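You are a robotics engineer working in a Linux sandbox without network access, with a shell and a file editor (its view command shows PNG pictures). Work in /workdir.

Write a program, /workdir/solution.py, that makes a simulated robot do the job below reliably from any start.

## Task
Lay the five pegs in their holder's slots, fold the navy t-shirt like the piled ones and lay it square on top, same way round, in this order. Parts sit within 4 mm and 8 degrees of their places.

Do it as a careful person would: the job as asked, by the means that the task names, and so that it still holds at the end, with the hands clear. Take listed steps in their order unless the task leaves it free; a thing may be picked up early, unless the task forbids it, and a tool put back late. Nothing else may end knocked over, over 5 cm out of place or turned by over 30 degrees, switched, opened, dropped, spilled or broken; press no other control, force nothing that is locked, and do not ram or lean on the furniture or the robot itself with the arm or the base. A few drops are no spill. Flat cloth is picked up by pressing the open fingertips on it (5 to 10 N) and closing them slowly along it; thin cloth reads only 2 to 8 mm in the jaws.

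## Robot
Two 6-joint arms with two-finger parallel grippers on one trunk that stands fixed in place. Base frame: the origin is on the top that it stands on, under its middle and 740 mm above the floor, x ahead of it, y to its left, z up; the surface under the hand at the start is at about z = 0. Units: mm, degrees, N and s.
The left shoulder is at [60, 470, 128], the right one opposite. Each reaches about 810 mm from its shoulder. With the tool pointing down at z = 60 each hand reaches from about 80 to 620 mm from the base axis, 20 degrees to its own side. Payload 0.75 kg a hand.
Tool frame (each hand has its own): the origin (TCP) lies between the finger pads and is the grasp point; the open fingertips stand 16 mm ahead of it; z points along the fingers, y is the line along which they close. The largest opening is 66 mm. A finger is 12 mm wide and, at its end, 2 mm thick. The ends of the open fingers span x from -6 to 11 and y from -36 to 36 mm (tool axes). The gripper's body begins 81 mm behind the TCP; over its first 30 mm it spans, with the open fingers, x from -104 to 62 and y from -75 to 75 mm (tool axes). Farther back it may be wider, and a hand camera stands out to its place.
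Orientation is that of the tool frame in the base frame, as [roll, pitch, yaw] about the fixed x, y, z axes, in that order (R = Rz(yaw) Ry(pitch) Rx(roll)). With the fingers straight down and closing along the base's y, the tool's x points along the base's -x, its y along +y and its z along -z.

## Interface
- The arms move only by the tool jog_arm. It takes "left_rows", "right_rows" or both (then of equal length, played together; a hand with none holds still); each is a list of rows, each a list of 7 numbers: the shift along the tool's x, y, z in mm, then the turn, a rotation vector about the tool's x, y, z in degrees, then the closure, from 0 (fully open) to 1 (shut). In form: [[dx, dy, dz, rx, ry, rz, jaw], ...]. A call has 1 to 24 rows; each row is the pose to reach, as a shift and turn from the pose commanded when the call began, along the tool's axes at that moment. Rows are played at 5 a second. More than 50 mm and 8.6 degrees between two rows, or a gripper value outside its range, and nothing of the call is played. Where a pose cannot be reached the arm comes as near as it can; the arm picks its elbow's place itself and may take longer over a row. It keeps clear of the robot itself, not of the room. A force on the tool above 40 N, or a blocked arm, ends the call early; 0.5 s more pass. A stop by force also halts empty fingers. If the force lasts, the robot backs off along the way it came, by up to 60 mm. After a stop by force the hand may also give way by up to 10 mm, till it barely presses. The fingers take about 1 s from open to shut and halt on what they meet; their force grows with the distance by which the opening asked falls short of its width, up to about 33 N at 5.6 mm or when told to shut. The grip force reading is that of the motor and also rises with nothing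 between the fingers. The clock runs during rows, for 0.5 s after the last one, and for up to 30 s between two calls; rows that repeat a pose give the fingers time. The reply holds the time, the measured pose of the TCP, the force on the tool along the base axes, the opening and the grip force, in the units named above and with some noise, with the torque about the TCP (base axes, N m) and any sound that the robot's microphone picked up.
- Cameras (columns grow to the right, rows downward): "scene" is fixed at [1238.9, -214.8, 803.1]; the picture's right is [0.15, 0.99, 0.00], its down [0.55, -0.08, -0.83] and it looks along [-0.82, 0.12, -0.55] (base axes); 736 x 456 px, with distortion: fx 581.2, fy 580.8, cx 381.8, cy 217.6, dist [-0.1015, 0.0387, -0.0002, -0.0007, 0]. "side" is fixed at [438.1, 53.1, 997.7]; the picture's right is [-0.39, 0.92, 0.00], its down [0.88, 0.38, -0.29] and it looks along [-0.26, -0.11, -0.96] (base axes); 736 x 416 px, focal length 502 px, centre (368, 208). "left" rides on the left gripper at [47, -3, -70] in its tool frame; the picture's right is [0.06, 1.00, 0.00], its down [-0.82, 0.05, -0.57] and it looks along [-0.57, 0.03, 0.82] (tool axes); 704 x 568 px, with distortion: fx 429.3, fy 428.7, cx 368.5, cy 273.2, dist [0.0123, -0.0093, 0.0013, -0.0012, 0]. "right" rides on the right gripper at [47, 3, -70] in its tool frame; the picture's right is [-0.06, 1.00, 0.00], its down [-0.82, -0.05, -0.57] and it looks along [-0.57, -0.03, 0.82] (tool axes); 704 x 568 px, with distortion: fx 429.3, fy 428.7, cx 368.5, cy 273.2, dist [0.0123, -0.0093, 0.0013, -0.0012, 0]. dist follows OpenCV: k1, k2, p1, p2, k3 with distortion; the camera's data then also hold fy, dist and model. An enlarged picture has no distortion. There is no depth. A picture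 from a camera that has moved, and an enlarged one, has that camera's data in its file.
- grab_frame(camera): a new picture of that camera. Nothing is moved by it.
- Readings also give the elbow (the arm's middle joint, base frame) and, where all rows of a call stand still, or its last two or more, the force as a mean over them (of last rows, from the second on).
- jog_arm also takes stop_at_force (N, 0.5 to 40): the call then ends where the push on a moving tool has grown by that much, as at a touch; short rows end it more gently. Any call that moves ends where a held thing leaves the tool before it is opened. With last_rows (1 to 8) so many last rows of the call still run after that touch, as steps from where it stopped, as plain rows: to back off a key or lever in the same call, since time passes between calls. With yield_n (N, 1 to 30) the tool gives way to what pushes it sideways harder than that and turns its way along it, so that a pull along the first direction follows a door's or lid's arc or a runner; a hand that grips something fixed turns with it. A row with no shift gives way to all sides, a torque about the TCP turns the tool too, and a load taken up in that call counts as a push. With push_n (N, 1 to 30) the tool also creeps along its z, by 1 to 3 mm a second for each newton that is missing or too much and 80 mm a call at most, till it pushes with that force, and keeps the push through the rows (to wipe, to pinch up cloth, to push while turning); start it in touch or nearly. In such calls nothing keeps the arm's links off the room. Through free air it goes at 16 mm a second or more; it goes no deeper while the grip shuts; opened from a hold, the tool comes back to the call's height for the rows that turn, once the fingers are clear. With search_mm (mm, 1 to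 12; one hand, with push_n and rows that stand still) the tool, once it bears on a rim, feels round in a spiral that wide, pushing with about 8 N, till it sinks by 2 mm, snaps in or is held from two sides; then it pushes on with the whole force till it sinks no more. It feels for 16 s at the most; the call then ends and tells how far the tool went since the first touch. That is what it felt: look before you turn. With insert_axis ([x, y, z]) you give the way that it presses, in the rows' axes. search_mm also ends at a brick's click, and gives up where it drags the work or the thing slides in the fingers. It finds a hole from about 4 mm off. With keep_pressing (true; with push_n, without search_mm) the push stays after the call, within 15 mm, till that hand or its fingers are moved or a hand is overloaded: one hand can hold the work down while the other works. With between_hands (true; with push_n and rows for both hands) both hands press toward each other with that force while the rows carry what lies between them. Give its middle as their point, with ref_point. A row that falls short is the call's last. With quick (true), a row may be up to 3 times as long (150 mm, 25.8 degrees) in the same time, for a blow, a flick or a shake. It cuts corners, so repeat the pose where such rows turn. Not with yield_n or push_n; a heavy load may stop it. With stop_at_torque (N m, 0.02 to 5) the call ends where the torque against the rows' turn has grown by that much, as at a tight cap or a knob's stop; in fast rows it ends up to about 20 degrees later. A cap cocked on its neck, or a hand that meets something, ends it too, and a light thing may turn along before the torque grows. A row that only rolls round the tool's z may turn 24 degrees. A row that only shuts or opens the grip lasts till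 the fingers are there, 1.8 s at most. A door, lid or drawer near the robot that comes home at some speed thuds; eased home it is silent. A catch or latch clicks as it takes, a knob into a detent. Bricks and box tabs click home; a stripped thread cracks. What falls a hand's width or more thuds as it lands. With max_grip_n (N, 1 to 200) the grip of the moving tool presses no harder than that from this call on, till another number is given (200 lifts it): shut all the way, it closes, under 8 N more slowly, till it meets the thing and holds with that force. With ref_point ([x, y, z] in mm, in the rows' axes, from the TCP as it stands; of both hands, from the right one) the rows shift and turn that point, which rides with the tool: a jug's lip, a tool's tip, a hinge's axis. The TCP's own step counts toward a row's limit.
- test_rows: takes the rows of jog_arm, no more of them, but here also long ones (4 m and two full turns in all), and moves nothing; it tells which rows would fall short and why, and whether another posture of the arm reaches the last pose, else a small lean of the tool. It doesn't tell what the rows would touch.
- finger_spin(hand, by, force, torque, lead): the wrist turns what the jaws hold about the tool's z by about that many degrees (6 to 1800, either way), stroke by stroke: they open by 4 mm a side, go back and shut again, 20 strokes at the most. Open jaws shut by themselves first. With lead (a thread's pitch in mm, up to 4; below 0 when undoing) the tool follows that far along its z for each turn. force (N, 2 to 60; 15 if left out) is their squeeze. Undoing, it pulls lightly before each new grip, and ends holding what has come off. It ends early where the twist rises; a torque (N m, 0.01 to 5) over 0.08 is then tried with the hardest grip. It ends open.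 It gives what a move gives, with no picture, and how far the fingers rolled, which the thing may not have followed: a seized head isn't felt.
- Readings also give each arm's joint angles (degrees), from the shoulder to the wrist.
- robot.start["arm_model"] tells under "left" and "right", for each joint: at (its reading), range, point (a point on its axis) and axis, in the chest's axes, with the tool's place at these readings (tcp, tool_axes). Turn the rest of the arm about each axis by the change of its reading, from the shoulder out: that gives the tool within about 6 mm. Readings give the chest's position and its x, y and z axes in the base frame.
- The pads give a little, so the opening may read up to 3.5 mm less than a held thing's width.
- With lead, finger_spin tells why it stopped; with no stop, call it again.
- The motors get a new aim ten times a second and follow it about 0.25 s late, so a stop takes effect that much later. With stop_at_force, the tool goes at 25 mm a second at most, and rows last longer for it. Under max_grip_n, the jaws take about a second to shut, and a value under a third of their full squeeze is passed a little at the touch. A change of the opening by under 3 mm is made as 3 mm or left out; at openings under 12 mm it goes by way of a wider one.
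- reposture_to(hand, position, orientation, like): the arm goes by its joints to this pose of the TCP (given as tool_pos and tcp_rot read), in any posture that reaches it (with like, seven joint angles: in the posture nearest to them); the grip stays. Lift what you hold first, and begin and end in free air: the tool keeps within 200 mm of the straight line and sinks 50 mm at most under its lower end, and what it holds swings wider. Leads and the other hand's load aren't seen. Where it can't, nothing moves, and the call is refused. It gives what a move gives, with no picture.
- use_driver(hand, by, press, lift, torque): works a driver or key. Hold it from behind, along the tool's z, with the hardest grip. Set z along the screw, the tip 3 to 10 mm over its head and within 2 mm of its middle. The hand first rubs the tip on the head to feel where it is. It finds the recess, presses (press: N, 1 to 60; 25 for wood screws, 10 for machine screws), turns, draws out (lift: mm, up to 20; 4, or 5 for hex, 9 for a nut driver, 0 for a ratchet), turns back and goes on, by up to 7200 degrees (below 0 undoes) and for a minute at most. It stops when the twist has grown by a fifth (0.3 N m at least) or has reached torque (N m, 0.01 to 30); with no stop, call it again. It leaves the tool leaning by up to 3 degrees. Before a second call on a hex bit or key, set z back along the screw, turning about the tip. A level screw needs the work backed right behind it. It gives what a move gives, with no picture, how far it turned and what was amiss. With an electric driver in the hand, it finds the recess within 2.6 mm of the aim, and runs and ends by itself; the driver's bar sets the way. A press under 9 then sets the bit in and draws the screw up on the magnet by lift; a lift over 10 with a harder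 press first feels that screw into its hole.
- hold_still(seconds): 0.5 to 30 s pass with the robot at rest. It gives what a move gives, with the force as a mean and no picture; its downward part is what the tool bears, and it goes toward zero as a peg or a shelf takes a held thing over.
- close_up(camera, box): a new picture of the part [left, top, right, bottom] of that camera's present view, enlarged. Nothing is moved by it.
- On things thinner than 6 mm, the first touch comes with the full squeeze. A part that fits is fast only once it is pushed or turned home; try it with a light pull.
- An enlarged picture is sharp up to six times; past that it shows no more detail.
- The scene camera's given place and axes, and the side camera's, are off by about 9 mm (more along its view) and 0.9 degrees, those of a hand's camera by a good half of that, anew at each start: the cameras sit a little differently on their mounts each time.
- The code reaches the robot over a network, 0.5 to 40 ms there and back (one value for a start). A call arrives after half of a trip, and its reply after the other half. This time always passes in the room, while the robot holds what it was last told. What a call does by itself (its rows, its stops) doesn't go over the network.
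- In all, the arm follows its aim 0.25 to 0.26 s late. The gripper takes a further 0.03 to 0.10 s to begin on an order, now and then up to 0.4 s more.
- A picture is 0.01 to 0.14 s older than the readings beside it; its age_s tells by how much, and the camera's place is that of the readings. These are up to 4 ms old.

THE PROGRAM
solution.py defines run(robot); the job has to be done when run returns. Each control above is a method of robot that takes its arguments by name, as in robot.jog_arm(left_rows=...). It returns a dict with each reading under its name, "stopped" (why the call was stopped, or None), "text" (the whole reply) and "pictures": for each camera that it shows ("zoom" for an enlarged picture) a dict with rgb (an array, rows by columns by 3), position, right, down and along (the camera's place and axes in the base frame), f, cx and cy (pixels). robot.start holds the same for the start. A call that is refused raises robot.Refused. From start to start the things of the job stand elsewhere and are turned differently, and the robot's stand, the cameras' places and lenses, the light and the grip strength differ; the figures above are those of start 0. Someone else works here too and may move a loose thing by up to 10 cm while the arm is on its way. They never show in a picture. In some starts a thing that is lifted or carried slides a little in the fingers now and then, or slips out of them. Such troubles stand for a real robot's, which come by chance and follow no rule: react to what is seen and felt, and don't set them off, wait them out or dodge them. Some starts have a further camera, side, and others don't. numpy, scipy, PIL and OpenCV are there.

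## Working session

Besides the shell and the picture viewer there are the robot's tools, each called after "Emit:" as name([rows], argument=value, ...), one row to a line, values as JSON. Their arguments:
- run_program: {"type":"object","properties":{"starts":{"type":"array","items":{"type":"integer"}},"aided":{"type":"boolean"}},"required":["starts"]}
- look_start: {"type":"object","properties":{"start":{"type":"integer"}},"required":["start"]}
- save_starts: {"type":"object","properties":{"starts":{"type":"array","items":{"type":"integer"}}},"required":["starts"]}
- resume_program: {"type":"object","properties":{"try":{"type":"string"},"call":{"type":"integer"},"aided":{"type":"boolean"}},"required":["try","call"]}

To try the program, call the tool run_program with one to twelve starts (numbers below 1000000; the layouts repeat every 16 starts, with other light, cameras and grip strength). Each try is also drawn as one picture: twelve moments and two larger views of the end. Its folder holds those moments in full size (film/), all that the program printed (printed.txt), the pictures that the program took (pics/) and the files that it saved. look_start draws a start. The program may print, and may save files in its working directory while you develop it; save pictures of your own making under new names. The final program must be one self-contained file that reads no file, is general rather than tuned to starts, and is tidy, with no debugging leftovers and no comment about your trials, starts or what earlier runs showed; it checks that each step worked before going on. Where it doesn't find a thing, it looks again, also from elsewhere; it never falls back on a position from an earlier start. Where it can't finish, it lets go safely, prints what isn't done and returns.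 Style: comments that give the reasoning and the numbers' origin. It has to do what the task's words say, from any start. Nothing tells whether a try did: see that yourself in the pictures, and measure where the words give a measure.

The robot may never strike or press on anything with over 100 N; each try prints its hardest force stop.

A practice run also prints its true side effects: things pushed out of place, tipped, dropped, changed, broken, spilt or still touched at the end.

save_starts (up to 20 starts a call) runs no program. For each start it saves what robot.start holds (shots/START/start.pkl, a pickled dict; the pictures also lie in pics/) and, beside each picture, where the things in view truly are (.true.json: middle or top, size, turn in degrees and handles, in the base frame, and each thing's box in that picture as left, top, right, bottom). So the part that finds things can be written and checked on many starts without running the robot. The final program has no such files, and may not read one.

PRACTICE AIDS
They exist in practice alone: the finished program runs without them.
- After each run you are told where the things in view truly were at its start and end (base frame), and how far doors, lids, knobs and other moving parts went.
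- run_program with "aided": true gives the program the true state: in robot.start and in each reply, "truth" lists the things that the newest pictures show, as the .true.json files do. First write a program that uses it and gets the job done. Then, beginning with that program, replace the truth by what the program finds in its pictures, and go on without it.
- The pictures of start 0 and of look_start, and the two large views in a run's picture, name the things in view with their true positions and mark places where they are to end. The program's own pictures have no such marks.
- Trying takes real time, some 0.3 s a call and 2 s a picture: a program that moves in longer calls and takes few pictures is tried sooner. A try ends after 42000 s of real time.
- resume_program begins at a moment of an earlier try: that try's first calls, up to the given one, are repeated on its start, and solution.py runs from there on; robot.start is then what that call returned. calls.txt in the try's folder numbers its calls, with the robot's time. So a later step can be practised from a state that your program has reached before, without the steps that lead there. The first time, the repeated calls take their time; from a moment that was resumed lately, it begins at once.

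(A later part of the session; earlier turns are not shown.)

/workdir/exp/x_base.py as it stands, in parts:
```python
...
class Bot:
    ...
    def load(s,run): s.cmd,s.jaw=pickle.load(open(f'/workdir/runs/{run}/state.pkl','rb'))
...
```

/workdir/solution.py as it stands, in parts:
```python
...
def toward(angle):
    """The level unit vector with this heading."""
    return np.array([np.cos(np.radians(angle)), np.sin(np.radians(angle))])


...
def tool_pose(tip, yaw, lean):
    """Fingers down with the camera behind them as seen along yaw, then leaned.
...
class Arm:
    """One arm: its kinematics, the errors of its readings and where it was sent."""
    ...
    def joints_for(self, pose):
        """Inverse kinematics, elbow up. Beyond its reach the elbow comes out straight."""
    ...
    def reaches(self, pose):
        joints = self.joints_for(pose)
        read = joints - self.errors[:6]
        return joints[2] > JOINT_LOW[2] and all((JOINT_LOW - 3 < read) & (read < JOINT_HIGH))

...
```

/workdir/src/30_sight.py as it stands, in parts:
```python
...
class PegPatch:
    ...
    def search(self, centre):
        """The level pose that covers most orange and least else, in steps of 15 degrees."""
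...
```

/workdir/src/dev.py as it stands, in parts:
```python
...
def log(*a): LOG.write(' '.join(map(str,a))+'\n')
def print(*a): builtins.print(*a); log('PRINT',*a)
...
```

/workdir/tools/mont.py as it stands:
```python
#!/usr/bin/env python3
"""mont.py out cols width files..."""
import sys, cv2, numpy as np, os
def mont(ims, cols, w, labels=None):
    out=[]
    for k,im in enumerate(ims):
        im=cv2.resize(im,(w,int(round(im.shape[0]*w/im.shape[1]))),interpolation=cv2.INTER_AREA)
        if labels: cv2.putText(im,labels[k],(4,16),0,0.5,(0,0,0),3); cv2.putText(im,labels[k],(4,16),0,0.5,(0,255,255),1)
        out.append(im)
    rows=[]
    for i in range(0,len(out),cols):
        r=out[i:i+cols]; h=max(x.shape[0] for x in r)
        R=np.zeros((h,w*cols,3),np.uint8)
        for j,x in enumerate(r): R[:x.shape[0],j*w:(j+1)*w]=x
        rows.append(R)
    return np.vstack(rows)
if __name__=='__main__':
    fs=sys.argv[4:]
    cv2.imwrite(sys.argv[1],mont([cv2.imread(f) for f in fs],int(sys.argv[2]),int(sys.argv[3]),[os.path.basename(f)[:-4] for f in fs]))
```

```bash
cd /workdir && for s in 23 24 25 26; do echo "=== $s"; grep -E "^  pinch" runs/066_start$s/log.txt | grep left | sed 's/array//g' | cut -c1-200 | head -14; done; for s in 23 25 26; do echo "== $s"; grep -A8 -E "stroke [13]" runs/066_start$s/log.txt | grep -E "stroke| l tip" | cut -c1-130 | head -40; done
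```

```text
=== 23
  pinch [('left', 5.3, ([305.4, -44.3,   3.9]), ([ 3.4, -6.3]), 24)]
  pinch [('left', 3.3, ([247.6, 183.4,   4.6]), ([ 5.6, -2.6]), 24)]
  pinch [('left', 3.3, ([460.7, 120.1,   3.2]), ([ 6.7, -3.9]), 24)]
  pinch [('left', 2.3, ([440.6,  87. ,   5.4]), ([ 5.6, -4. ]), 30), ('right', 0.0, ([427. , -87.8,   6.5]), ([2. , 3.2]), 30)]
  pinch [('left', 3.6, ([337.4, -17.6,   3.7]), ([ 7.4, -7.6]), 24)]
  pinch [('left', 5.6, ([214.6, 133. ,   3.8]), ([ 4.6, -5. ]), 24)]
  pinch [('left', 3.6, ([463.1, 124.3,   3.8]), ([ 5.1, -3.7]), 24)]
  pinch [('left', 2.0, ([435.2,  87.1,   4.3]), ([ 4.2, -3.9]), 30), ('right', 0.0, ([422.4, -87.2,   4.7]), ([3.4, 3.8]), 30)]
  pinch [('left', 2.3, ([ 96.8, 165.6,   4.2]), ([-3.1, -1.9]), 24)]
  pinch [('left', 2.3, ([414.3, 243.3,   3.2]), ([ 6.3, -4.4]), 24)]
  pinch [('left', 5.0, ([90.8, 66.9,  7.1]), ([ 3.1, -8.8]), 28), ('right', 3.0, ([ 81.9, -78.8,   7. ]), ([1.7, 7.7]), 28)]
  pinch [('left', 6.9, ([339.4,  83.5,  17.1]), ([ 7.6, -8.4]), 20), ('right', 5.9, ([336.1, -75.7,  16.6]), ([6. , 8.5]), 20)]
  pinch [('left', 6.3, ([373.6, 180.7,  51.5]), ([ 5.6, -5.3]), 24)]
  pinch [('left', 3.6, ([ 340.9, -129.5,    6.8]), ([ 4.9, -5.5]), 30)]
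=== 24
  pinch [('left', 4.7, ([343.6, -68.1,   5.9]), ([ 1.6, -6.1]), 24)]
  pinch [('left', 3.1, ([332.3,  -7.3,   4.4]), ([ 4.3, -3.3]), 24)]
  pinch [('left', 3.9, ([202.1, 142.6,   5.1]), ([ 2.1, -3.4]), 24)]
  pinch [('left', 5.2, ([440.2, 136.4,   3.4]), ([2.2, 0.4]), 24)]
  pinch [('left', 1.8, ([438.5,  90.3,   4.5]), ([ 3.5, -0.7]), 30), ('right', 0.0, ([439.2, -88.6,   7.3]), ([4.2, 2.4]), 30)]
  pinch [('left', 3.1, ([357.6, -97.4,   7.6]), ([ 3.6, -7.4]), 24)]
  pinch [('left', 5.7, ([262. , 173.9,   4.9]), ([ 4. , -2.1]), 24)]
  pinch [('left', 3.6, ([452.1, 129.1,   3.2]), ([ 0.1, -6.9]), 24)]
  pinch [('left', 2.1, ([439.9,  89. ,   5.8]), ([ 2.9, -2. ]), 30), ('right', 2.1, ([424.7, -86.2,   7.2]), ([3.7, 4.8]), 30)]
  pinch [('left', 2.3, ([ 94.8, 171.2,   4.9]), ([-3.4, -0.2]), 24)]
  pinch [('left', 2.6, ([411.8, 245.8,   3.1]), ([ 1.9, -5.8]), 24)]
  pinch [('left', 2.6, ([83.1, 83.5,  5.2]), ([ 1.4, -6.2]), 28), ('right', 3.1, ([ 95.6, -63. ,   7.2]), ([5.4, 7.5]), 28)]
=== 25
  pinch [('left', 5.0, ([353.9, -27.7,   6.7]), ([ 3.9, -5.7]), 24)]
  pinch [('left', 3.7, ([405.9, 126.1,   5.6]), ([ 1.9, -1.9]), 24)]
  pinch [('left', 3.0, ([411.1,  86.7,  10.5]), ([ 6.1, -4.3]), 30), ('right', 1.6, ([408.6, -88.7,  10.6]), ([5.6, 2.3]), 30)]
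  pinch [('left', 2.2, ([ 92.7, 167.4,   5.1]), ([-3., -4.]), 24)]
  pinch [('left', 2.9, ([426.7, 257.6,   5. ]), ([ 5.4, -5.9]), 24)]
  pinch [('left', 3.3, ([92. , 88.2,  5.5]), ([ 2.6, -5.3]), 28), ('right', 8.4, ([ 94.4, -76.8,   4.5]), ([1.9, 3.8]), 28)]
  pinch [('left', 7.2, ([341.2, 100.2,  11.1]), ([ 3.7, -3.5]), 20), ('right', 6.3, ([347.3, -70.4,  11.6]), ([4.7, 4. ]), 20)]
=== 26
  pinch [('left', 6.4, ([319.2,  -6.7,   5.5]), ([ 3.2, -2.7]), 24)]
  pinch [('left', 2.9, ([236. , 174.9,   6.6]), ([ 2. , -1.1]), 24)]
  pinch [('left', 4.8, ([454.8, 133.1,   4.6]), ([ 2.8, -0.9]), 24)]
  pinch [('left', 3.5, ([445.7,  91.5,   6.4]), ([4.7, 0.5]), 30), ('right', 2.6, ([448.3, -87. ,   9.8]), ([5.3, 4. ]), 30)]
  pinch [('left', 3.8, ([103.5, 173.6,   6.1]), ([-2.6,  0.1]), 24)]
  pinch [('left', 1.6, ([417.1, 243.8,   5. ]), ([ 1. , -0.1]), 24)]
  pinch [('left', 4.2, ([87.3, 84.4,  6.4]), ([ 3.2, -3.8]), 28), ('right', 2.2, ([ 82.2, -64.8,   9.4]), ([0.3, 7.1]), 28)]
  pinch [('left', 7.4, ([342.5,  93.8,   7.5]), ([ 9.9, -0.7]), 20), ('right', 7.0, ([321.3, -73.6,  11.6]), ([-1.9,  8.1]), 20)]
== 23
  stroke 3 [317.9 300.5] -14
    t=761.7 w=5634 #462 n=18 l tip=[414.5 679.3  54.6] miss=[-1.2  0.2  1.1] F=[-0.4  0.7  1.6] w=65.7
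    t=764.0 w=5636 #463 n=2 l tip=[414.5 679.7   8.1] miss=[-1.2  0.6 -0.4] F=[ 1.  -0.3  1.9] w=65.7
    t=769.3 w=5645 #464 n=24 l tip=[364.8 466.   18.9] miss=[ 6.1  7.7 10.4] F=[-2.   5.1 17.1] w=65.3
    t=770.6 w=5648 #465 n=4 l tip=[357.1 421.5  21.4] miss=[12.5 17.4 12.9] F=[ 5.5 12.9 22.2] w=65.3
    t=772.2 w=5649 #466 n=5 l tip=[350.2 427.4 149.8] miss=[-0.7 -1.  -0.2] F=[ 0.7 -0.7 -2.4] w=65.7
    t=776.1 w=5652 #467 n=17 l tip=[200.1 319.1 305.3] miss=[-0.3 -1.3 -1.5] F=[-0.5  1.  -2.9] w=65.7
  stroke 3 [342.6 285.4] -11
    t=780.7 w=5656 #469 n=17 l tip=[380.9 449.3  53.2] miss=[-0.3  0.5 -0.3] F=[ 0.9 -0.2  1.1] w=65.7
    t=783.0 w=5658 #470 n=2 l tip=[379.7 448.4   7.6] miss=[-1.5 -0.4 -0.9] F=[0.4 0.3 2.3] w=65.7
    t=784.1 w=5660 #471 n=3 l tip=[382.  394.9   9.6] miss=[3.2 7.4 1.1] F=[-2.2  5.2  7.9] w=65.7
    t=785.6 w=5661 #472 n=5 l tip=[383.4 411.8 150.1] miss=[-0.  -0.2  0.1] F=[-1.1 -0.8 -2.2] w=65.7
    t=789.6 w=5664 #473 n=17 l tip=[196.7 311.6 292. ] miss=[ 0.1 -1.3 -1.7] F=[-0.5  1.3 -3.7] w=65.7
  stroke 1 [371.6 430.6] -9
    t=901.8 w=6469 #541 n=18 l tip=[325.6 140.1  52.5] miss=[ 0.7 -1.3 -1. ] F=[ 1.6 -0.7  1.8] w=66.0
    t=904.1 w=6491 #542 n=2 l tip=[326.4 140.6   7. ] miss=[ 1.4 -0.7 -1.5] F=[-0.1 -0.9  0.9] w=66.0
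    t=908.3 w=6533 #543 n=18 l tip=[356.5 321.2   5.9] miss=[ 1.9 -3.8 -2.6] F=[ 3.5 -3.8 -1.8] w=66.0
    t=909.8 w=6547 #544 n=5 l tip=[352.9 298.3 149.2] miss=[ 2.3 -2.  -0.8] F=[ 0.4  1.  -1.4] w=66.0
    t=913.7 w=6578 #545 n=17 l tip=[258.1 451.5 304.9] miss=[ 1.8  1.1 -2.7] F=[-2.2  0.  -3.1] w=66.0
  stroke 3 [338.3 289.7] -14
    t=1357.6 w=10029 #811 n=18 l tip=[406.6 560.8  53.3] miss=[-1.   0.8 -0.2] F=[1.6 0.1 2. ] w=65.7
    t=1359.9 w=10030 #812 n=2 l tip=[406.2 559.4   7.4] miss=[-1.4 -0.5 -1.1] F=[0.1 0.9 0.9] w=65.7
    t=1363.3 w=10036 #813 n=14 l tip=[372.4 403.   15.2] miss=[7.5 9.7 6.7] F=[ 3.4  7.5 10.8] w=65.7
    t=1364.8 w=10037 #814 n=5 l tip=[371.5 416.9 149.7] miss=[ 0.5 -0.6 -0.3] F=[-0.7  0.  -2.3] w=65.7
    t=1368.7 w=10039 #815 n=17 l tip=[195.2 325.4 291.9] miss=[ 0.8 -1.2 -1.8] F=[ 0.5  0.1 -2.3] w=65.7
  stroke 3 [348.5 281.5] -11
    t=1373.2 w=10043 #817 n=17 l tip=[390.8 429.8  51.3] miss=[-0.2  0.4 -2.2] F=[ 1.2 -0.4  1.2] w=65.7
    t=1375.5 w=10045 #818 n=2 l tip=[390.6 429.4   6. ] miss=[-0.4  0.  -2.5] F=[1.  0.7 2.3] w=65.7
    t=1376.3 w=10045 #819 n=1 l tip=[390.2 428.8   7.3] miss=[-0.9 -0.6 -1.2] F=[ 3.8  0.5 -0.9] w=65.7
    t=1377.2 w=10046 #820 n=2 l tip=[389.9 389.2   8.9] miss=[3.9 6.1 0.4] F=[-4.   4.3  7. ] w=66.0
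    t=1378.7 w=10048 #821 n=5 l tip=[391.5 407.9 149.3] miss=[ 0.5  0.4 -0.7] F=[-0.1  0.5 -0.9] w=65.7
    t=1382.6 w=10050 #822 n=17 l tip=[202.8 310.4 292.7] miss=[-0.1 -0.6 -1. ] F=[-0.6  1.4 -3. ] w=65.7
  stroke 1 [394.5 543.5] -10
    t=1428.5 w=10347 #848 n=18 l tip=[318.3 145.5  53. ] miss=[-2.9  0.3 -0.5] F=[ 1.  -0.9  2. ] w=63.7
    t=1430.8 w=10349 #849 n=2 l tip=[319.2 145.7   7.9] miss=[-1.9  0.5 -0.6] F=[ 1.  -0.9  1.3] w=63.7
    t=1436.1 w=10400 #850 n=24 l tip=[360.3 370.4  10.6] miss=[-2.1  1.   2.1] F=[-2.3  1.6 -0.4] w=63.7
    t=1437.6 w=10413 #851 n=5 l tip=[376.  431.1  13.4] miss=[ 0.9 -7.1  4.9] F=[ 1.3 -5.6  5.2] w=63.7
    t=1439.1 w=10423 #852 n=5 l tip=[371.2 413.3 152.4] miss=[ 0.6 -0.3  2.4] F=[-1.1  0.  -1.4] w=63.7
    t=1443.0 w=10425 #853 n=17 l tip=[249.2 568.4 295.6] miss=[ 0.8 -1.9  1.9] F=[-0.9 -1.1 -2.8] w=63.7
== 25
  stroke 3 [319.6 320. ] -18
    t=597.3 w=3386 #368 n=18 l tip=[372.5 735.4  52.8] miss=[-2.5  1.2 -0.7] F=[1.2 0.4 1.7] w=66.0
    t=599.6 w=3387 #369 n=2 l tip=[373.1 734.4   6.8] miss=[-1.9  0.1 -1.7] F=[0.4 0.8 0.9] w=66.0
    t=605.0 w=3397 #370 n=24 l tip=[375.5 509.8  13.6] miss=[2.4 6.1 5.1] F=[-2.8  2.2 11.6] w=65.7
    t=606.7 w=3401 #371 n=6 l tip=[366.1 432.9  14.9] miss=[ 6.1 13.4  6.4] F=[ 3.   8.  13.4] w=66.0
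    t=608.3 w=3403 #372 n=5 l tip=[367.5 444.6 146.1] miss=[-0.1  1.3 -3.9] F=[-0.5  0.1 -2.3] w=66.0
    t=612.2 w=3406 #373 n=17 l tip=[220.4 341.8 310. ] miss=[ 1.   0.6 -2.7] F=[ 0.1  0.6 -1.8] w=66.0
  stroke 3 [320.1 301.4] -13
    t=616.8 w=3410 #375 n=17 l tip=[360.7 465.3  51.3] miss=[-1.1  2.  -2.2] F=[1.6 0.1 0.7] w=66.0
    t=619.1 w=3412 #376 n=2 l tip=[360.7 465.1   4.6] miss=[-1.1  1.8 -3.9] F=[1.1 0.8 1.9] w=66.0
    t=619.9 w=3413 #377 n=1 l tip=[360.7 464.9   5.5] miss=[-1.1  1.5 -3. ] F=[ 1.2  0.  -1.4] w=66.0
    t=620.6 w=3414 #378 n=1 l tip=[361.  463.4   7.6] miss=[-0.8  0.  -0.9] F=[ 2.4  1.8 -2.1] w=66.0
    t=621.8 w=3415 #379 n=3 l tip=[353.6 408.1  10. ] miss=[1.1 4.4 1.5] F=[2.3 4.7 6.6] w=66.0
    t=623.3 w=3417 #380 n=5 l tip=[356.  428.8 148.3] miss=[-2.2  0.8 -1.7] F=[-0.7  0.7 -2. ] w=66.0
    t=627.3 w=3420 #381 n=17 l tip=[188.9 327.2 298.9] miss=[ 0.4  0.6 -1.7] F=[ 0.5  1.5 -2.4] w=66.0
  stroke 1 [349.8 435.8] -10
    t=670.4 w=3910 #407 n=18 l tip=[296.5 161.2  53.8] miss=[-6.4  0.4  0.3] F=[-0.1 -0.3  0.8] w=66.0
    t=672.7 w=3912 #408 n=2 l tip=[299.4 162.8   9.4] miss=[-3.5  2.   0.9] F=[ 1.6 -1.   1.8] w=66.0
    t=676.1 w=3975 #409 n=14 l tip=[327.4 330.6   9.1] miss=[-4.4  0.3  0.6] F=[ 1.8 -3.6 -2.1] w=66.0
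    t=677.6 w=3995 #410 n=5 l tip=[323.8 304.3 151.6] miss=[-3.8 -1.4  1.6] F=[-0.2  0.2 -1.5] w=66.0
    t=681.6 w=3998 #411 n=17 l tip=[249.8 452.6 315.1] miss=[-1.  -2.6  1.8] F=[ 0.1 -0.4 -1.6] w=66.0
  stroke 1 [375.4 601.1] -4
    t=686.6 w=4004 #413 n=17 l tip=[320.6 297.6  53.6] miss=[-3.3 -0.8  0.1] F=[ 1.2 -0.8  1.1] w=66.0
    t=689.0 w=4006 #414 n=2 l tip=[320.1 299.    7.8] miss=[-3.8  0.6 -0.7] F=[ 0.9 -1.1  2. ] w=66.0
    t=693.3 w=4085 #415 n=19 l tip=[374.4 493.1   9.8] miss=[-2.  -0.7  1.3] F=[-1.7 -0.9  0. ] w=66.0
    t=694.9 w=4099 #416 n=5 l tip=[373.  466.7 153. ] miss=[-1.7 -2.1  3. ] F=[-0.7  0.5 -2.5] w=66.0
    t=698.8 w=4102 #417 n=17 l tip=[227.6 606.4 295.9] miss=[ 0.4 -4.7  2.2] F=[-0.3 -1.5 -2.5] w=66.0
  stroke 3 [365.8 586.3] -4
    t=729.8 w=4157 #432 n=18 l tip=[345.6 744.6  58.7] miss=[0.2 0.9 5.2] F=[0.4 1.3 0.4] w=66.0
    t=732.1 w=4159 #433 n=2 l tip=[346.9 745.   12.6] miss=[1.5 1.3 4.1] F=[0.5 0.2 2.3] w=66.0
    t=732.9 w=4160 #434 n=1 l tip=[346.9 743.5  10.2] miss=[ 1.5 -0.2  1.7] F=[ 0.9 -0.2  0.9] w=66.0
    t=733.8 w=4171 #435 n=2 l tip=[332.7 701.6  12.6] miss=[1.3 5.8 4.1] F=[3.7 4.8 1.1] w=65.9
    t=735.3 w=4194 #436 n=5 l tip=[333.8 720.3 155.4] miss=[ 0.8 -0.6  5.4] F=[-0.5 -0.1 -1.7] w=66.0
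    t=739.3 w=4197 #437 n=17 l tip=[219.8 593.8 298.4] miss=[ 2.1 -2.5  4.7] F=[1.7 1.2 0.9] w=66.0
== 26
  stroke 3 [315.7 289.6] -9
    t=724.5 w=4074 #464 n=18 l tip=[289.5 760.6  54. ] miss=[ 0.1 -1.1  0.5] F=[ 0.  -0.9  1. ] w=65.6
    t=726.8 w=4076 #465 n=2 l tip=[288.5 759.7  10.7] miss=[-0.9 -2.   2.2] F=[-0.1  0.3  1.2] w=65.6
    t=727.8 w=4077 #466 n=1 l tip=[288.5 759.3   8.7] miss=[-1.  -2.4  0.2] F=[-1.3 -1.5  1.2] w=65.6
    t=733.1 w=4088 #467 n=24 l tip=[342.2 542.3  18. ] miss=[6.  6.4 9.5] F=[-2.2  3.3 13.3] w=65.3
    t=736.4 w=4095 #468 n=13 l tip=[355.4 428.4  23.6] miss=[15.  34.4 15.1] F=[-0.4 -0.4  2.4] w=65.6 !! stopped in row 13 (left 
    t=737.7 w=4097 #469 n=4 l tip=[359.3 455.1 154.4] miss=[0.1 2.  4.4] F=[ 0.8 -0.1 -2.1] w=65.6
    t=741.4 w=4100 #470 n=16 l tip=[169.2 315.3 291. ] miss=[ 0.2  2.9 -2.7] F=[ 1.2  0.  -1.8] w=65.6
  stroke 3 [340.9 279.3] -9
    t=745.9 w=4104 #472 n=17 l tip=[375.  461.5  56. ] miss=[1.7 2.2 2.5] F=[0.7 0.  1.8] w=65.6
    t=748.2 w=4106 #473 n=2 l tip=[376.5 462.9   9.8] miss=[3.1 3.6 1.3] F=[ 0.5 -0.4  1.2] w=65.6
    t=749.5 w=4109 #474 n=4 l tip=[387.6 393.4  12.6] miss=[ 5.2 12.4  4.1] F=[-4.9  5.9 12.1] w=65.6
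    t=751.2 w=4111 #475 n=5 l tip=[387.4 409.5 155. ] miss=[1.1 3.8 5. ] F=[ 0.9  0.7 -1.4] w=65.6
    t=755.1 w=4114 #476 n=17 l tip=[193.7 303.8 291.3] miss=[-0.6  1.3 -2.4] F=[-0.1  1.2 -2.1] w=65.6
  stroke 1 [320.  625.6] 14
    t=796.4 w=4495 #502 n=18 l tip=[333.9 139.7  46.3] miss=[-0.6  0.4 -7.2] F=[0.1 1.  1. ] w=63.7
    t=798.7 w=4497 #503 n=2 l tip=[333.7 139.6   2.6] miss=[-0.8  0.4 -5.9] F=[-1.6 -0.4  5.7] w=63.4
    t=799.4 w=4497 #504 n=1 l tip=[334.1 139.8   3.3] miss=[-0.4  0.6 -5.2] F=[ 2.3 -3.5 -1.9] w=63.7
    t=800.1 w=4498 #505 n=1 l tip=[334.1 140.1   6.7] miss=[-0.4  0.8 -1.8] F=[ 0.7 -3.3 -2.2] w=63.7
    t=805.5 w=4583 #506 n=24 l tip=[361.9 370.5   7.5] miss=[-1.4  2.4 -1. ] F=[-2.   1.5 -1.2] w=63.7
    t=808.8 w=4640 #507 n=14 l tip=[357.5 521.9   8.1] miss=[ 3.2 -2.  -0.4] F=[ 2.9 -1.9 -1.4] w=63.7
    t=810.3 w=4654 #508 n=5 l tip=[360.3 499.9 146.9] miss=[-0.2  0.2 -3.1] F=[ 0.7  1.1 -2.3] w=63.7
    t=814.2 w=4656 #509 n=17 l tip=[205.9 605.6 303.4] miss=[ 2.8  0.4 -3.5] F=[ 0.2  0.3 -3.1] w=63.7
```

```bash
cd /workdir && cat src/20_arm.py
```

```text
# ---------------------------------------------------------------------- arms

# From robot.start["arm_model"]: with all joints at zero an arm stands straight up.
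SHOULDERS = {"left": np.array([60.0, 470, 128]), "right": np.array([60.0, -470, 128])}
UPPER_ARM, FOREARM, HAND = 305.9, 300.0, 199.7
JOINT_AXES = np.eye(3)[[2, 1, 1, 2, 1, 2]]
LINKS = (0, 0, UPPER_ARM, FOREARM, 0, 0)
# The joints' ranges less some 5 degrees; the elbow stays 18 degrees short of straight.
JOINT_LOW = np.array([-170, -85, 18, -170, -100, -170])
JOINT_HIGH = np.array([170, 77, 160, 170, 121, 170])
# Rough masses (kg) and their centres on the upper arm, the forearm and the hand.
MASSES = ((1, 0.8, (0, 0, 153)), (2, 0.8, (0, 0, 150)), (5, 0.9, (-15, 0, 70)))
# The soft joints rest this far below their command per N m of that weight,
# and friction keeps them this far behind it (degrees, from command less reading).
DROOP = np.array([0, 0.12, 0.16, 0.5, 0.5, 0])
FRICTION = np.array([0.3, 0.55, 0.6, 0.22, 0.24, 0.33])

TIP = np.array([3.3, 0, 16])  # between the fingertips, in the tool frame
FULL_OPENING = 66.0
FINGERS_DOWN = frame(turn=(0, 180, 0))


def joint_frames(joints):
    """Each joint's pose about the shoulder."""
    steps = (frame((0, 0, link), axis * angle)
             for link, axis, angle in zip(LINKS, JOINT_AXES, joints))
    return list(itertools.accumulate(steps, np.matmul))


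def weight_torques(joints):
    """What the arm's own weight puts on each joint, in N m."""
    frames = np.array(joint_frames(joints))
    axes = np.einsum("jab,jb->ja", frames[:, :3, :3], JOINT_AXES)
    torques = np.zeros(6)
    for link, mass, centre in MASSES:
        lever = carry(frames[link], centre) - frames[:, :3, 3]
        moment = 9.8e-3 * mass * (lever[:, 0] * axes[:, 1] - lever[:, 1] * axes[:, 0])
        torques[:link + 1] += moment[:link + 1]
    return torques


def tool_pose(tip, yaw, lean):
    """Fingers down with the camera behind them as seen along yaw, then leaned.

    lean is a level vector: the way the fingers point, as long as the angle.
    """
    return (frame(tip, (lean[1], -lean[0], 0)) @ frame(turn=(0, 0, yaw))
            @ FINGERS_DOWN @ frame(-TIP))


class Arm:
    """One arm: its kinematics, the errors of its readings and where it was sent."""

    # The errors of the readings, with their likely sizes: the joints' zeros, the
    # joints' give per N m, the place of the shoulder, and the camera's mount.
    ERROR_SIZES = np.array([1.5, 1.5, 1.5, 3, 3, 3] + [0.001, 0.15, 0.2, 1, 1.5, 0.001]
                           + [3, 3, 1.5] + [5, 5, 5, 0.4, 0.4, 0.4])

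    def __init__(self, name, start):
        self.name = name
        self.side = 1 if name == "left" else -1
        self.shoulder = SHOULDERS[name]
        self.errors = np.zeros(len(self.ERROR_SIZES))
        self.joints = np.zeros(6)
        # What is added to the joints' commands: always, and in the way that each is going.
        self.trim, self.friction, self.going = np.zeros(6), FRICTION.copy(), np.zeros(6)
        self.take(start)
        self.mount = inverse(self.read) @ picture_pose(start["pictures"][name])
        self.command = self.read
        self.aim = dict(tip=self.tip, yaw=0.0, lean=np.zeros(2), opening=FULL_OPENING)

    def take(self, reply):
        """Keep this arm's readings from a reply."""
        self.read = frame(reply[self.name + "_tool_pos"])
        self.read[:3, :3] = Rotation.from_euler(
            "xyz", reply[self.name + "_tcp_rot"], degrees=True).as_matrix()
        self.joints = self.joints_for(self.read)
        self.width = reply[self.name + "_grip_width"]
        self.force = np.array(reply[self.name + "_ft_force"], float)

    def forward(self, joints):
        return frame(self.shoulder) @ joint_frames(joints)[-1] @ frame((0, 0, HAND))

    def joints_for(self, pose):
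        """Inverse kinematics, elbow up. Beyond its reach the elbow comes out straight."""
        wrist = pose[:3, 3] - HAND * pose[:3, 2] - self.shoulder
        cosine = (wrist @ wrist - UPPER_ARM ** 2 - FOREARM ** 2) / (2 * UPPER_ARM * FOREARM)
        elbow = np.degrees(np.arccos(np.clip(cosine, -1, 1)))
        waist = heading(wrist)
        pitch = (heading((wrist[2], norm(wrist[:2])))
                 - heading(FOREARM * toward(elbow) + (UPPER_ARM, 0)))
        rest = inverse(frame(turn=(0, 0, waist)) @ frame(turn=(0, pitch + elbow, 0))) @ pose
        twist, bend = heading(rest[:2, 2]), np.degrees(np.arccos(np.clip(rest[2, 2], -1, 1)))
        roll = heading((-rest[2, 0], rest[2, 1]))
        if abs(twist) > 120:  # the same pose with the wrist bent upward
            twist, bend, roll = wrap(twist + 180), -bend, wrap(roll + 180)
        return np.array([waist, pitch, elbow, twist, bend, roll])

    def true_pose(self, joints, torques, errors):
        """Where the tool really is at these readings."""
        return frame(errors[12:15]) @ self.forward(joints + errors[:6] + errors[6:12] * torques)

    def readings_for(self, pose):
        """The readings at which the tool really has this pose."""
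        joints = self.joints_for(frame(-self.errors[12:15]) @ pose)
        return joints - self.errors[:6] - self.errors[6:12] * weight_torques(joints)

    @property
    def pose(self):
        return self.true_pose(self.joints, weight_torques(self.joints), self.errors)

    @property
    def tip(self):
        return carry(self.pose, TIP)

    def bearing(self, place):
        return heading(np.asarray(place)[:2] - self.shoulder[:2])

    def reaches(self, pose):
        joints = self.joints_for(pose)
        read = joints - self.errors[:6]
        return joints[2] > JOINT_LOW[2] and all((JOINT_LOW - 3 < read) & (read < JOINT_HIGH))

    def lean_needed(self, tip, yaw, lean=(0, 0)):
        """The lean, with as much added away from the shoulder as the reach asks for."""
        outward = toward(self.bearing(tip))
        for extra in range(125):
            leaned = np.asarray(lean, float) + extra * outward
            joints = self.joints_for(tool_pose(tip, yaw, leaned))
            if (joints[2] > JOINT_LOW[2] and joints[1] < JOINT_HIGH[1]
                    and joints[4] - self.errors[4] < JOINT_HIGH[4]):
                return leaned
        raise Setback(f"the {self.name} hand cannot reach {np.round(tip)}")

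    def pose_for(self, aim):
        return tool_pose(aim["tip"], aim["yaw"],
                         self.lean_needed(aim["tip"], aim["yaw"], aim["lean"]))

    def commands_for(self, aims):
        """Poses to command so that the tool follows the aims despite droop and friction."""
        before, poses = self.joints, []
        for aim in aims:
            joints = self.readings_for(self.pose_for(aim))
            self.going = np.tanh(wrap(joints - before) / 0.15)
            poses.append(self.forward(joints + self.friction * self.going + self.trim
                                      - DROOP * weight_torques(joints)))
            before = joints
        return poses

    def miss(self):
        """How far the readings put the fingertips from their aim."""
        return self.tip - self.aim["tip"]


def step(tip=None, yaw=None, lean=None, opening=None, rows=None):
    """One leg of a hand's path. What is left out stays; rows makes the leg last longer."""
    given = dict(tip=tip, yaw=yaw, lean=lean, opening=opening, rows=rows)
    return {key: np.asarray(value, float) for key, value in given.items() if value is not None}


def step_to(tool):
    """The step that gives the tool this pose."""
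    tilt = np.degrees(np.arccos(np.clip(-tool[2, 2], -1, 1)))
    lean = tilt * toward(heading(tool[:2, 2]))
    upright = frame(turn=(-lean[1], lean[0], 0)) @ tool
    return step(carry(tool, TIP), yaw_of(upright) + 180, lean)


class Hands:
    """Moves one arm or both along paths of the fingertips."""

    # jog_arm allows 24 rows, and 50 mm and 8.6 degrees from one row to the next.
    ROWS, SHIFT, TURN = 24, 49.0, 8.4

    def __init__(self, robot):
        self.robot = robot
        self.left, self.right = Arm("left", robot.start), Arm("right", robot.start)
        self.both = (self.left, self.right)

    def take(self, reply):
        for arm in self.both:
            arm.take(reply)
        self.clock = reply["clock"]  #dev

    def other(self, arm):
        return self.right if arm is self.left else self.left

    def anchor(self, arm):
        """Rows count from a command that no reading tells; reposture_to makes it known."""
        pose = arm.commands_for([arm.aim])[0]
        angles = Rotation.from_matrix(pose[:3, :3]).as_euler("xyz", degrees=True)
        now = self.robot.hold_still(seconds=0.5)[arm.name + "_joint angles"]
        try:
            self.take(self.robot.reposture_to(hand=arm.name, position=pose[:3, 3].tolist(),
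                                              orientation=angles.tolist(), like=list(now)))
            arm.command = pose
        except self.robot.Refused:
            log("anchor refused")  #dev
            pass

    def move(self, paths, stride=40.0, **options):
        """Play each arm's list of steps, leg by leg in time with the other's.

        stride is the fingertips' way per row, at five rows a second.
        Returns False if the robot ended the move early.
        """
        aims = self._sample(paths, stride)
        poses = {arm: arm.commands_for(aims[arm]) for arm in paths}
        rows = list(self._within_limits(aims, poses))
        for first in range(0, len(rows), self.ROWS):
            if not self._play(rows[first:first + self.ROWS], options):
                return False
        return True

    def go(self, arm, *steps, **options):
        return self.move({arm: steps}, **options)

    def press(self, paths, force):
        """Play the steps while the tools, which lean alike, push down with this force."""
        down = np.mean([-arm.command[2, :3] for arm in paths], axis=0)
        self.move(paths, push_n=force, insert_axis=down.tolist())
        for arm in paths:  # the robot has moved its command by itself, to near the reading
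            arm.command = arm.forward(arm.joints)
            arm.aim = dict(arm.aim, tip=arm.tip)

    def settle(self, arm, tolerance, tries=4, axes=None):
        """Work off what friction and droop have left. Only for a tool in free air.

        With axes the tolerance holds along them, and three times as much otherwise.
        """
        for _ in range(tries):
            miss = arm.miss()
            if max(norm(miss) / 3, norm(miss if axes is None else axes @ miss)) < tolerance:
                break
            left_over = wrap(arm.readings_for(arm.pose_for(arm.aim)) - arm.joints)
            arm.trim = np.clip(arm.trim + 0.3 * left_over, -1.2, 1.2)
            arm.friction = np.clip(arm.friction + 0.3 * left_over * arm.going, 0, 2 * FRICTION)
            self.go(arm, step())

    def _sample(self, paths, stride):
        aims = {arm: [arm.aim] for arm in paths}
        for legs in itertools.zip_longest(*paths.values(), fillvalue={}):
            ends, count = {}, 1
            for arm, leg in zip(paths, legs):
                start = aims[arm][-1]
                end = ends[arm] = {key: leg.get(key, start[key]) for key in start}
                # The wrist rolls half a turn to either side of the arm's own bearing.
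                bearing = arm.bearing(end["tip"])
                end["yaw"] = bearing + wrap(end["yaw"] - bearing)
                swing = np.hypot(end["yaw"] - start["yaw"], norm(end["lean"] - start["lean"]))
                count = max(count, norm(end["tip"] - start["tip"]) / stride, swing / 7.2,
                            leg.get("rows", 1))
            count = int(np.ceil(count))
            for arm, end in ends.items():
                start = aims[arm][-1]
                aims[arm] += [{key: start[key] + (end[key] - start[key]) * row / count
                               for key in start} for row in range(1, count + 1)]
        return {arm: path[1:] for arm, path in aims.items()}

    def _within_limits(self, aims, poses):
        """Yield rows as {arm: (pose, aim)}, split where one would be too long."""
        last = {arm: arm.command for arm in aims}
        for row in range(len(next(iter(aims.values())))):
            changes = {}
            for arm in aims:
                change = inverse(last[arm]) @ poses[arm][row]
                changes[arm] = np.r_[change[:3, 3], turn_of(change)]
            parts = 1 + int(max(max(norm(change[:3]) / self.SHIFT, norm(change[3:]) / self.TURN)
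                                for change in changes.values()))
            for part in range(1, parts + 1):
                yield {arm: (nudged(last[arm], changes[arm] * part / parts), aims[arm][row])
                       for arm in aims}
            last = {arm: poses[arm][row] for arm in aims}

    def _play(self, rows, options):
        arguments = {}
        for arm in rows[0]:
            changes = [(inverse(arm.command) @ row[arm][0], row[arm][1]) for row in rows]
            arguments[arm.name + "_rows"] = [
                [*change[:3, 3].tolist(), *turn_of(change).tolist(),
                 float(np.clip(1 - aim["opening"] / FULL_OPENING, 0, 1))]
                for change, aim in changes]
        reply = self.robot.jog_arm(**arguments, **options)
        self.take(reply)
        for arm in rows[0]:
            arm.command, arm.aim = rows[-1][arm]
            log_move(arm, reply, len(rows))  #dev
            # After a stop or a shortfall the robot counts on from where the tool is.
            if reply["stopped"] or f"{arm.name} hand out of reach" in reply["text"]:
                arm.command = arm.forward(arm.joints)
            if reply["stopped"]:
                nearest = min((row[arm][1] for row in rows),
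                              key=lambda aim: norm(aim["tip"] - arm.tip))
                arm.aim = dict(nearest, tip=arm.tip)
        return not reply["stopped"]
```

```bash
cd /workdir && cat > tools/strokes.py <<'EOF'
import sys,re,glob
for d in sys.argv[1:]:
  for f in sorted(glob.glob(f'/workdir/runs/{d}*/log.txt')):
    L=open(f).read().split('\n')
    for i,l in enumerate(L):
        if l.startswith('  stroke') and i and 'slide pile' in L[i-1]:
            out=[]
            for m in L[i+1:i+14]:
                g=re.search(r'n=(\d+) l tip=\[([^\]]*)\] miss=\[([^\]]*)\] F=\[([^\]]*)\]',m)
                if not g: break
                t=[float(v) for v in g[2].split()]; ms=[float(v) for v in g[3].split()]; F=[float(v) for v in g[4].split()]
                if t[2]<40: out.append(f"n{g[1]} y{t[1]:.0f} z{t[2]:.1f}({t[2]-ms[2]:.1f}) F{F[1]:.0f},{F[2]:.0f}"+('!' if '!!' in m else ''))
            nxt=next((m for m in L[i+1:] if 'slide pile' in m),'')
            tr=lambda s:[tuple(map(int,x)) for x in re.findall(r'\((-?\d+),(-?\d+),(-?\d+)\)',s)]
            a,b=tr(L[i-1]),tr(nxt)
            off=lambda a:(a[0][1]-a[1][1]) if len(a)==2 else None
            print(f.split('/')[-2][:3]+'/'+f.split('start')[-1].split('/')[0],'side',l.split()[1],'off',off(a),'->',off(b),'|',' | '.join(out))
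EOF
python3 tools/strokes.py 055 057 062 064 065 066 | grep -E "side 3" | cut -c1-220
```

```text
055/4 side 3 off -11 -> -5 | n2 y565 z8.9(10.0) F1,1 | n13 y375 z16.0(10.0) F6,10
057/14 side 3 off -1 -> -12 | n2 y686 z11.1(10.0) F1,1 | n20 y406 z18.2(10.0) F11,18
057/14 side 3 off -12 -> -11 | n2 y434 z10.0(10.0) F-0,2 | n3 y376 z12.3(10.0) F2,3
062/12 side 3 off -10 -> -13 | n2 y717 z11.7(10.0) F1,1 | n24 y451 z21.6(10.0) F-1,0!
062/12 side 3 off -13 -> -20 | n2 y485 z11.2(10.0) F-0,1 | n5 y397 z15.4(10.0) F6,8
062/13 side 3 off -2 -> -15 | n2 y550 z9.2(10.0) F0,2 | n10 y395 z14.2(10.0) F6,10
062/13 side 3 off 0 -> 4 | n2 y492 z8.5(10.0) F0,2 | n2 y444 z10.3(10.0) F4,2
064/18 side 3 off 2 -> -3 | n2 y727 z8.2(11.0) F1,2 | n1 y728 z9.3(11.0) F-1,-2 | n24 y456 z17.0(11.0) F-1,1!
064/18 side 3 off -3 -> -14 | n2 y486 z14.1(11.0) F-0,2 | n1 y486 z12.2(11.0) F0,1 | n5 y391 z16.8(11.0) F2,4
064/18 side 3 off -10 -> -11 | n2 y439 z12.5(11.0) F0,3 | n2 y399 z13.4(11.0) F2,1
064/19 side 3 off -15 -> -5 | n2 y685 z11.9(11.0) F0,2 | n4 y614 z14.0(11.0) F4,2
064/19 side 3 off -5 -> -7 | n2 y644 z11.3(11.0) F-0,2 | n3 y588 z14.3(11.0) F4,1
064/19 side 3 off -7 -> -6 | n2 y620 z9.8(11.0) F1,2 | n16 y388 z18.4(11.0) F8,13
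064/19 side 3 off -8 -> -8 | n2 y417 z11.2(11.0) F1,1 | n2 y372 z13.9(11.0) F4,7
065/17 side 3 off -11 -> -8 | n2 y741 z7.9(8.5) F1,2 | n12 y595 z12.3(8.5) F6,5
065/20 side 3 off -5 -> -8 | n2 y555 z9.6(8.5) F1,1 | n11 y431 z13.5(8.5) F5,4
065/20 side 3 off -12 -> -12 | n2 y471 z10.4(8.5) F1,2 | n2 y422 z10.1(8.5) F1,0
065/20 side 3 off -12 -> -3 | n2 y472 z9.9(8.5) F0,1 | n3 y412 z9.8(8.5) F4,2
065/21 side 3 off -3 -> -12 | n2 y585 z6.6(8.5) F0,1 | n18 y402 z12.8(8.5) F4,6
065/21 side 3 off -12 -> -13 | n2 y435 z6.8(8.5) F0,2 | n3 y378 z10.5(8.5) F3,5
065/22 side 3 off -7 -> -9 | n2 y817 z7.5(8.5) F0,2 | n12 y673 z9.3(8.5) F5,1
065/22 side 3 off -5 -> -8 | n2 y722 z8.1(8.5) F0,1 | n3 y667 z6.6(8.5) F4,-2
065/22 side 3 off -12 -> 8 | n2 y830 z10.4(8.5) F1,1 | n6 y716 z8.9(8.5) F5,0
066/23 side 3 off -14 -> -27 | n2 y680 z8.1(8.5) F-0,2 | n24 y466 z18.9(8.5) F5,17 | n4 y422 z21.4(8.5) F13,22
066/23 side 3 off -27 -> -27 | n2 y448 z7.6(8.5) F0,2 | n3 y395 z9.6(8.5) F5,8
066/23 side 3 off -13 -> -16 | n2 y559 z7.4(8.5) F1,1 | n14 y403 z15.2(8.5) F8,11
066/23 side 3 off -16 -> -16 | n2 y429 z6.0(8.5) F1,2 | n1 y429 z7.3(8.5) F0,-1 | n2 y389 z8.9(8.5) F4,7
066/24 side 3 off -14 -> -112 | n2 y667 z11.1(8.5) F0,2 | n1 y665 z7.8(8.5) F-2,2 | n24 y449 z22.9(8.5) F9,29 | n3 y411 z24.3(8.5) F14,24
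066/24 side 3 off -112 -> None | n2 y454 z21.2(8.5) F-0,2! | n3 y402 z22.2(8.5) F11,25
066/25 side 3 off -8 -> -16 | n2 y734 z6.8(8.5) F1,1 | n24 y510 z13.6(8.5) F2,12 | n6 y433 z14.9(8.5) F8,13
066/25 side 3 off -16 -> -13 | n2 y465 z4.6(8.5) F1,2 | n1 y465 z5.5(8.5) F0,-1 | n1 y463 z7.6(8.5) F2,-2 | n3 y408 z10.0(8.5) F5,7
066/25 side 3 off -11 -> -6 | n2 y745 z12.6(8.5) F0,2 | n1 y744 z10.2(8.5) F-0,1 | n2 y702 z12.6(8.5) F5,1
066/26 side 3 off 2 -> -20 | n2 y760 z10.7(8.5) F0,1 | n1 y759 z8.7(8.5) F-2,1 | n24 y542 z18.0(8.5) F3,13 | n13 y428 z23.6(8.5) F-0,2!
066/26 side 3 off -20 -> -24 | n2 y463 z9.8(8.5) F-0,1 | n4 y393 z12.6(8.5) F6,12
```

```bash
cd /workdir && python3 tools/strokes.py 055 057 062 064 065 066 | grep -vE "side 3" | cut -c1-220; ls runs/066_start24/film | head -30
```

```text
055/4 side 0 off 1 -> 1 | n2 y279 z9.0(10.0) F-1,2 | n4 y286 z10.2(10.0) F-4,-1
055/4 side 1 off 1 -> -11 | n2 y162 z10.1(10.0) F-0,1 | n10 y322 z9.0(10.0) F-4,-2
057/14 side 1 off -11 -> 0 | n2 y126 z5.5(10.0) F-0,1 | n8 y258 z5.5(10.0) F-4,-1
057/14 side 1 off 0 -> 5 | n2 y227 z7.4(10.0) F-1,1 | n7 y345 z7.3(10.0) F-3,-2
057/14 side 1 off 5 -> 4 | n2 y313 z8.4(10.0) F1,1 | n9 y461 z8.7(10.0) F-2,-1
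062/12 side 1 off -20 -> -2 | n2 y151 z5.8(10.0) F-0,1 | n1 y148 z9.9(10.0) F4,0 | n7 y266 z5.8(10.0) F-5,-0
062/12 side 1 off -2 -> -10 | n2 y236 z8.9(10.0) F-0,2 | n14 y451 z8.1(10.0) F-2,-2
062/12 side 1 off -10 -> -4 | n2 y433 z9.2(10.0) F0,1 | n3 y492 z8.8(10.0) F-2,-1
062/13 side 1 off 1 -> -2 | n2 y205 z10.1(10.0) F-1,1 | n6 y305 z8.6(10.0) F-3,-2
062/13 side 1 off -15 -> -1 | n2 y150 z7.2(10.0) F-0,1 | n1 y148 z7.2(10.0) F1,-2 | n1 y149 z8.1(10.0) F-2,-2 | n5 y249 z7.9(10.0) F-5,-2
062/13 side 1 off -1 -> 0 | n2 y208 z9.6(10.0) F-1,1 | n2 y256 z6.4(10.0) F-4,-1
064/18 side 1 off -14 -> -10 | n2 y160 z11.9(11.0) F-2,2 | n2 y210 z10.3(11.0) F-5,-2
064/18 side 1 off -11 -> 4 | n2 y155 z5.4(11.0) F0,1 | n1 y154 z8.1(11.0) F2,-2 | n1 y153 z8.1(11.0) F-2,-1 | n10 y324 z7.8(11.0) F-3,-2
064/18 side 1 off 4 -> 6 | n2 y280 z9.8(11.0) F-1,2 | n14 y486 z12.2(11.0) F-3,1
064/18 side 2 off 6 -> 6 | n2 y649 z11.9(11.0) F1,2 | n2 y653 z8.6(11.0) F3,-1
064/19 side 2 off -6 -> -8 | n2 y294 z7.2(11.0) F-0,2 | n1 y294 z6.6(11.0) F2,0 | n1 y293 z9.2(11.0) F2,-0 | n5 y278 z16.0(11.0) F-1,2
064/19 side 1 off -8 -> 27 | n2 y115 z17.5(11.0) F-1,2 | n1 y118 z13.3(11.0) F-0,0 | n1 y119 z13.2(11.0) F-1,2 | n15 y290 z25.6(11.0) F4,0!
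064/19 side 1 off 27 -> 25 | n2 y250 z22.0(11.0) F-0,2! | n6 y327 z23.7(11.0) F-11,17
064/19 side 1 off 25 -> 28 | n2 y319 z18.6(11.0) F-1,2! | n7 y412 z19.0(11.0) F-8,16
064/19 side 2 off 28 -> 30 | n2 y517 z7.5(11.0) F1,0 | n1 y518 z10.7(11.0) F-0,1 | n7 y545 z21.7(11.0) F-1,6
065/17 side 2 off -8 -> -8 | n2 y413 z8.1(8.5) F-1,1 | n2 y419 z6.0(8.5) F-2,-2
065/17 side 1 off -8 -> -13 | n2 y367 z7.2(8.5) F1,2 | n11 y490 z7.2(8.5) F-0,0
065/17 side 1 off -13 -> -12 | n2 y453 z8.2(8.5) F0,2 | n2 y497 z8.7(8.5) F0,0
065/20 side 0 off 1 -> 1 | n2 y272 z8.0(8.5) F-1,2 | n5 y283 z9.0(8.5) F-2,-1
065/20 side 1 off 1 -> -5 | n2 y168 z8.5(8.5) F-1,2 | n12 y309 z7.2(8.5) F-4,-1
065/20 side 1 off -8 -> -12 | n2 y187 z9.2(8.5) F-1,1 | n2 y236 z8.0(8.5) F-5,-1
065/20 side 2 off -3 -> 5 | n2 y330 z8.4(8.5) F-0,1 | n5 y354 z8.5(8.5) F-1,-2
065/21 side 2 off -13 -> -12 | n2 y278 z5.5(8.5) F-1,1 | n1 y273 z11.0(8.5) F3,-0 | n1 y272 z7.4(8.5) F-2,-1 | n3 y285 z7.4(8.5) F-3,-1
065/21 side 1 off -12 -> -4 | n2 y139 z4.4(8.5) F-1,1 | n1 y139 z5.3(8.5) F2,-2 | n1 y137 z7.7(8.5) F1,-1 | n19 y334 z10.7(8.5) F-4,-1
065/21 side 2 off -4 -> -3 | n2 y482 z11.5(8.5) F-0,1 | n1 y482 z6.2(8.5) F0,-2 | n1 y482 z8.5(8.5) F0,-1 | n2 y494 z7.8(8.5) F1,-2
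065/22 side 1 off 2 -> -7 | n2 y482 z8.2(8.5) F-0,2 | n5 y572 z7.8(8.5) F-1,-2
065/22 side 1 off -9 -> -5 | n2 y450 z7.2(8.5) F-0,2 | n2 y496 z7.9(8.5) F-2,-1
065/22 side 1 off -8 -> -12 | n2 y426 z6.2(8.5) F-1,2 | n1 y427 z8.3(8.5) F0,-3 | n13 y578 z8.5(8.5) F-1,1
066/23 side 1 off -27 -> -13 | n2 y141 z7.0(8.5) F-1,1 | n18 y321 z5.9(8.5) F-4,-2
066/23 side 1 off -16 -> -7 | n2 y146 z7.9(8.5) F-1,1 | n24 y370 z10.6(8.5) F2,-0 | n5 y431 z13.4(8.5) F-6,5
066/23 side 2 off -7 -> -9 | n2 y493 z8.8(8.5) F1,2 | n4 y509 z6.5(8.5) F-1,-1
066/25 side 1 off -13 -> -11 | n2 y163 z9.4(8.5) F-1,2 | n14 y331 z9.1(8.5) F-4,-2
066/25 side 1 off -11 -> -11 | n2 y299 z7.8(8.5) F-1,2 | n19 y493 z9.8(8.5) F-1,0
066/25 side 2 off -11 -> -11 | n2 y620 z11.5(8.5) F-0,2 | n1 y622 z9.3(8.5) F-2,-1 | n3 y637 z9.3(8.5) F2,-1
066/25 side 2 off -11 -> -11 | n2 y623 z9.0(8.5) F0,1 | n3 y638 z9.7(8.5) F2,-1
066/26 side 1 off -24 -> 4 | n2 y140 z2.6(8.5) F-0,6 | n1 y140 z3.3(8.5) F-4,-2 | n1 y140 z6.7(8.5) F-3,-2 | n24 y370 z7.5(8.5) F2,-1 | n14 y522 z8.1(8.5) F-2,-1
066/26 side 2 off 4 -> 5 | n2 y675 z6.0(8.5) F0,1 | n1 y675 z6.6(8.5) F1,-2 | n3 y677 z11.0(8.5) F2,1
00_0s.png
01_109s.png
02_355s.png
03_543s.png
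04_609s.png
05_752s.png
06_782s.png
07_910s.png
08_1012s.png
09_1083s.png
10_1173s.png
11_1246s.png
```

```bash
cd /workdir && cat > /tmp/t1.py <<'EOF'
import sys,os,pickle; os.chdir('/tmp'); sys.path.insert(0,'/workdir')
from solution import *
st=pickle.load(open('/workdir/shots/0/start.pkl','rb'))
a=Arm('left',st); a.errors[:]=pickle.load(open('/workdir/runs/066_start26/state.pkl','rb'))['arms']['left']['errors']
print(a.errors)
for hd in (-98,82):
  for y in (140,220,300,380,460,540,620,700,760):
    tip=np.array([345,y,8.5]); way=toward(hd)
    lean=next((l for l in (30,22,12) if a.reaches(tool_pose(tip,hd,l*way))),0)
    print(hd,y,lean,a.joints_for(tool_pose(tip,hd,lean*way)))
EOF
python3 /tmp/t1.py; ls runs/066_start24/pics | sed -n '1,400p' | grep -E "^5[89]|^60" 
```

```text
[ 0.3  0.2 -0.5  1.2  3.   0.1 -0.   0.   0.1 -0.7  0.8 -0.   2.1 -0.6  0.7 -2.5 -3.   1.8  0.6  0.3 -0. ]
-98 140 30 [-37.   29.3 101.9 -41.7  41.1  91.2]
-98 220 30 [-26.   23.3 111.7 -43.4  43.8 103.7]
-98 300 30 [-12.4  19.5 117.5 -41.5  48.7 115.2]
-98 380 30 [  2.7  18.5 119.  -36.9  54.9 125.7]
-98 460 30 [ 17.4  20.5 115.9 -31.   61.3 134.8]
-98 540 30 [ 30.1  25.2 108.7 -25.1  67.8 142.2]
-98 620 30 [ 40.3  31.8  97.7 -20.2  74.7 147.9]
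-98 700 30 [ 48.1  40.3  83.  -16.3  82.7 151.9]
-98 760 30 [ 52.7  48.   68.9 -14.1  89.9 154.2]
82 140 30 [ -58.1   51.    63.2   18.7   89.6 -144.2]
82 220 30 [ -52.6   39.8   83.9   21.2   79.2 -142.9]
82 300 30 [ -45.4   30.7   99.6   24.9   70.8 -140.1]
82 380 30 [ -35.7   23.2  111.8   29.7   63.4 -135.5]
82 460 30 [ -22.9   17.6  120.3   35.6   56.2 -128.8]
82 540 30 [  -7.2   14.5  124.7   41.8   48.7 -119.6]
82 620 30 [   9.7   14.8  124.4   46.5   41.1 -108.3]
82 700 30 [ 25.   18.3 119.3  47.6  34.6 -95.2]
82 760 30 [ 34.5  22.6 112.8  45.   31.4 -83.9]
580_right.json
580_right.png
581_scene.json
581_scene.png
597_left.json
597_left.png
598_right.json
598_right.png
599_scene.json
599_scene.png
607_left.json
607_left.png
608_right.json
608_right.png
609_scene.json
609_scene.png
```

```bash
cd /workdir && ls runs/066_start26/pics | grep zoom; ls runs/066_start24/pics | grep png | awk -F_ '$1>=590 && $1<=660' | tr '\n' ' '; cat tools/pic.py
```

```text
526_zoom.json
526_zoom.png
534_zoom.json
534_zoom.png
597_left.png 598_right.png 599_scene.png 607_left.png 608_right.png 609_scene.png 612_left.png 620_left.png 626_left.png 628_left.png 630_left.png 632_left.png 634_left.png 637_left.png 639_left.png 641_left.png 643_left.png 645_left.png 651_left.png 652_right.png 653_scene.png 656_right.png 658_right.png 659_scene.png #!/usr/bin/env python3
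"""pic.py run cols width call... : montage of the pictures taken at these call numbers (a-b ranges allowed)"""
import sys, glob, re, cv2
sys.path.insert(0,'/workdir/tools')
from mont import mont
def pics(run):
    d=f'/workdir/runs/{run}'
    calls=[int(l.split()[1]) for l in open(d+'/log.txt') if l.strip().startswith('pic ')]
    fs=[f for f in sorted(glob.glob(d+'/pics/*.png'),key=lambda f:int(f.split('/')[-1].split('_')[0])) if not f.split('/')[-1].startswith('000')]
    return dict(zip(calls,fs[-len(calls):] if len(fs)>len(calls) else fs))
if __name__=='__main__':
    P=pics(sys.argv[1]); want=[]
    for a in sys.argv[4:]:
        lo,_,hi=a.partition('-'); want+=[c for c in P if int(lo)<=c<=int(hi or lo)]
    cv2.imwrite('/workdir/v/m.png',mont([cv2.imread(P[c]) for c in want],int(sys.argv[2]),int(sys.argv[3]),[str(c) for c in want])); print(want)
```

```bash
cd /workdir && python3 tools/mont.py v/m.png 2 700 runs/066_start26/pics/526_zoom.png runs/066_start26/pics/534_zoom.png runs/066_start24/pics/620_left.png runs/066_start24/pics/637_left.png
```

```text
(no output)
```

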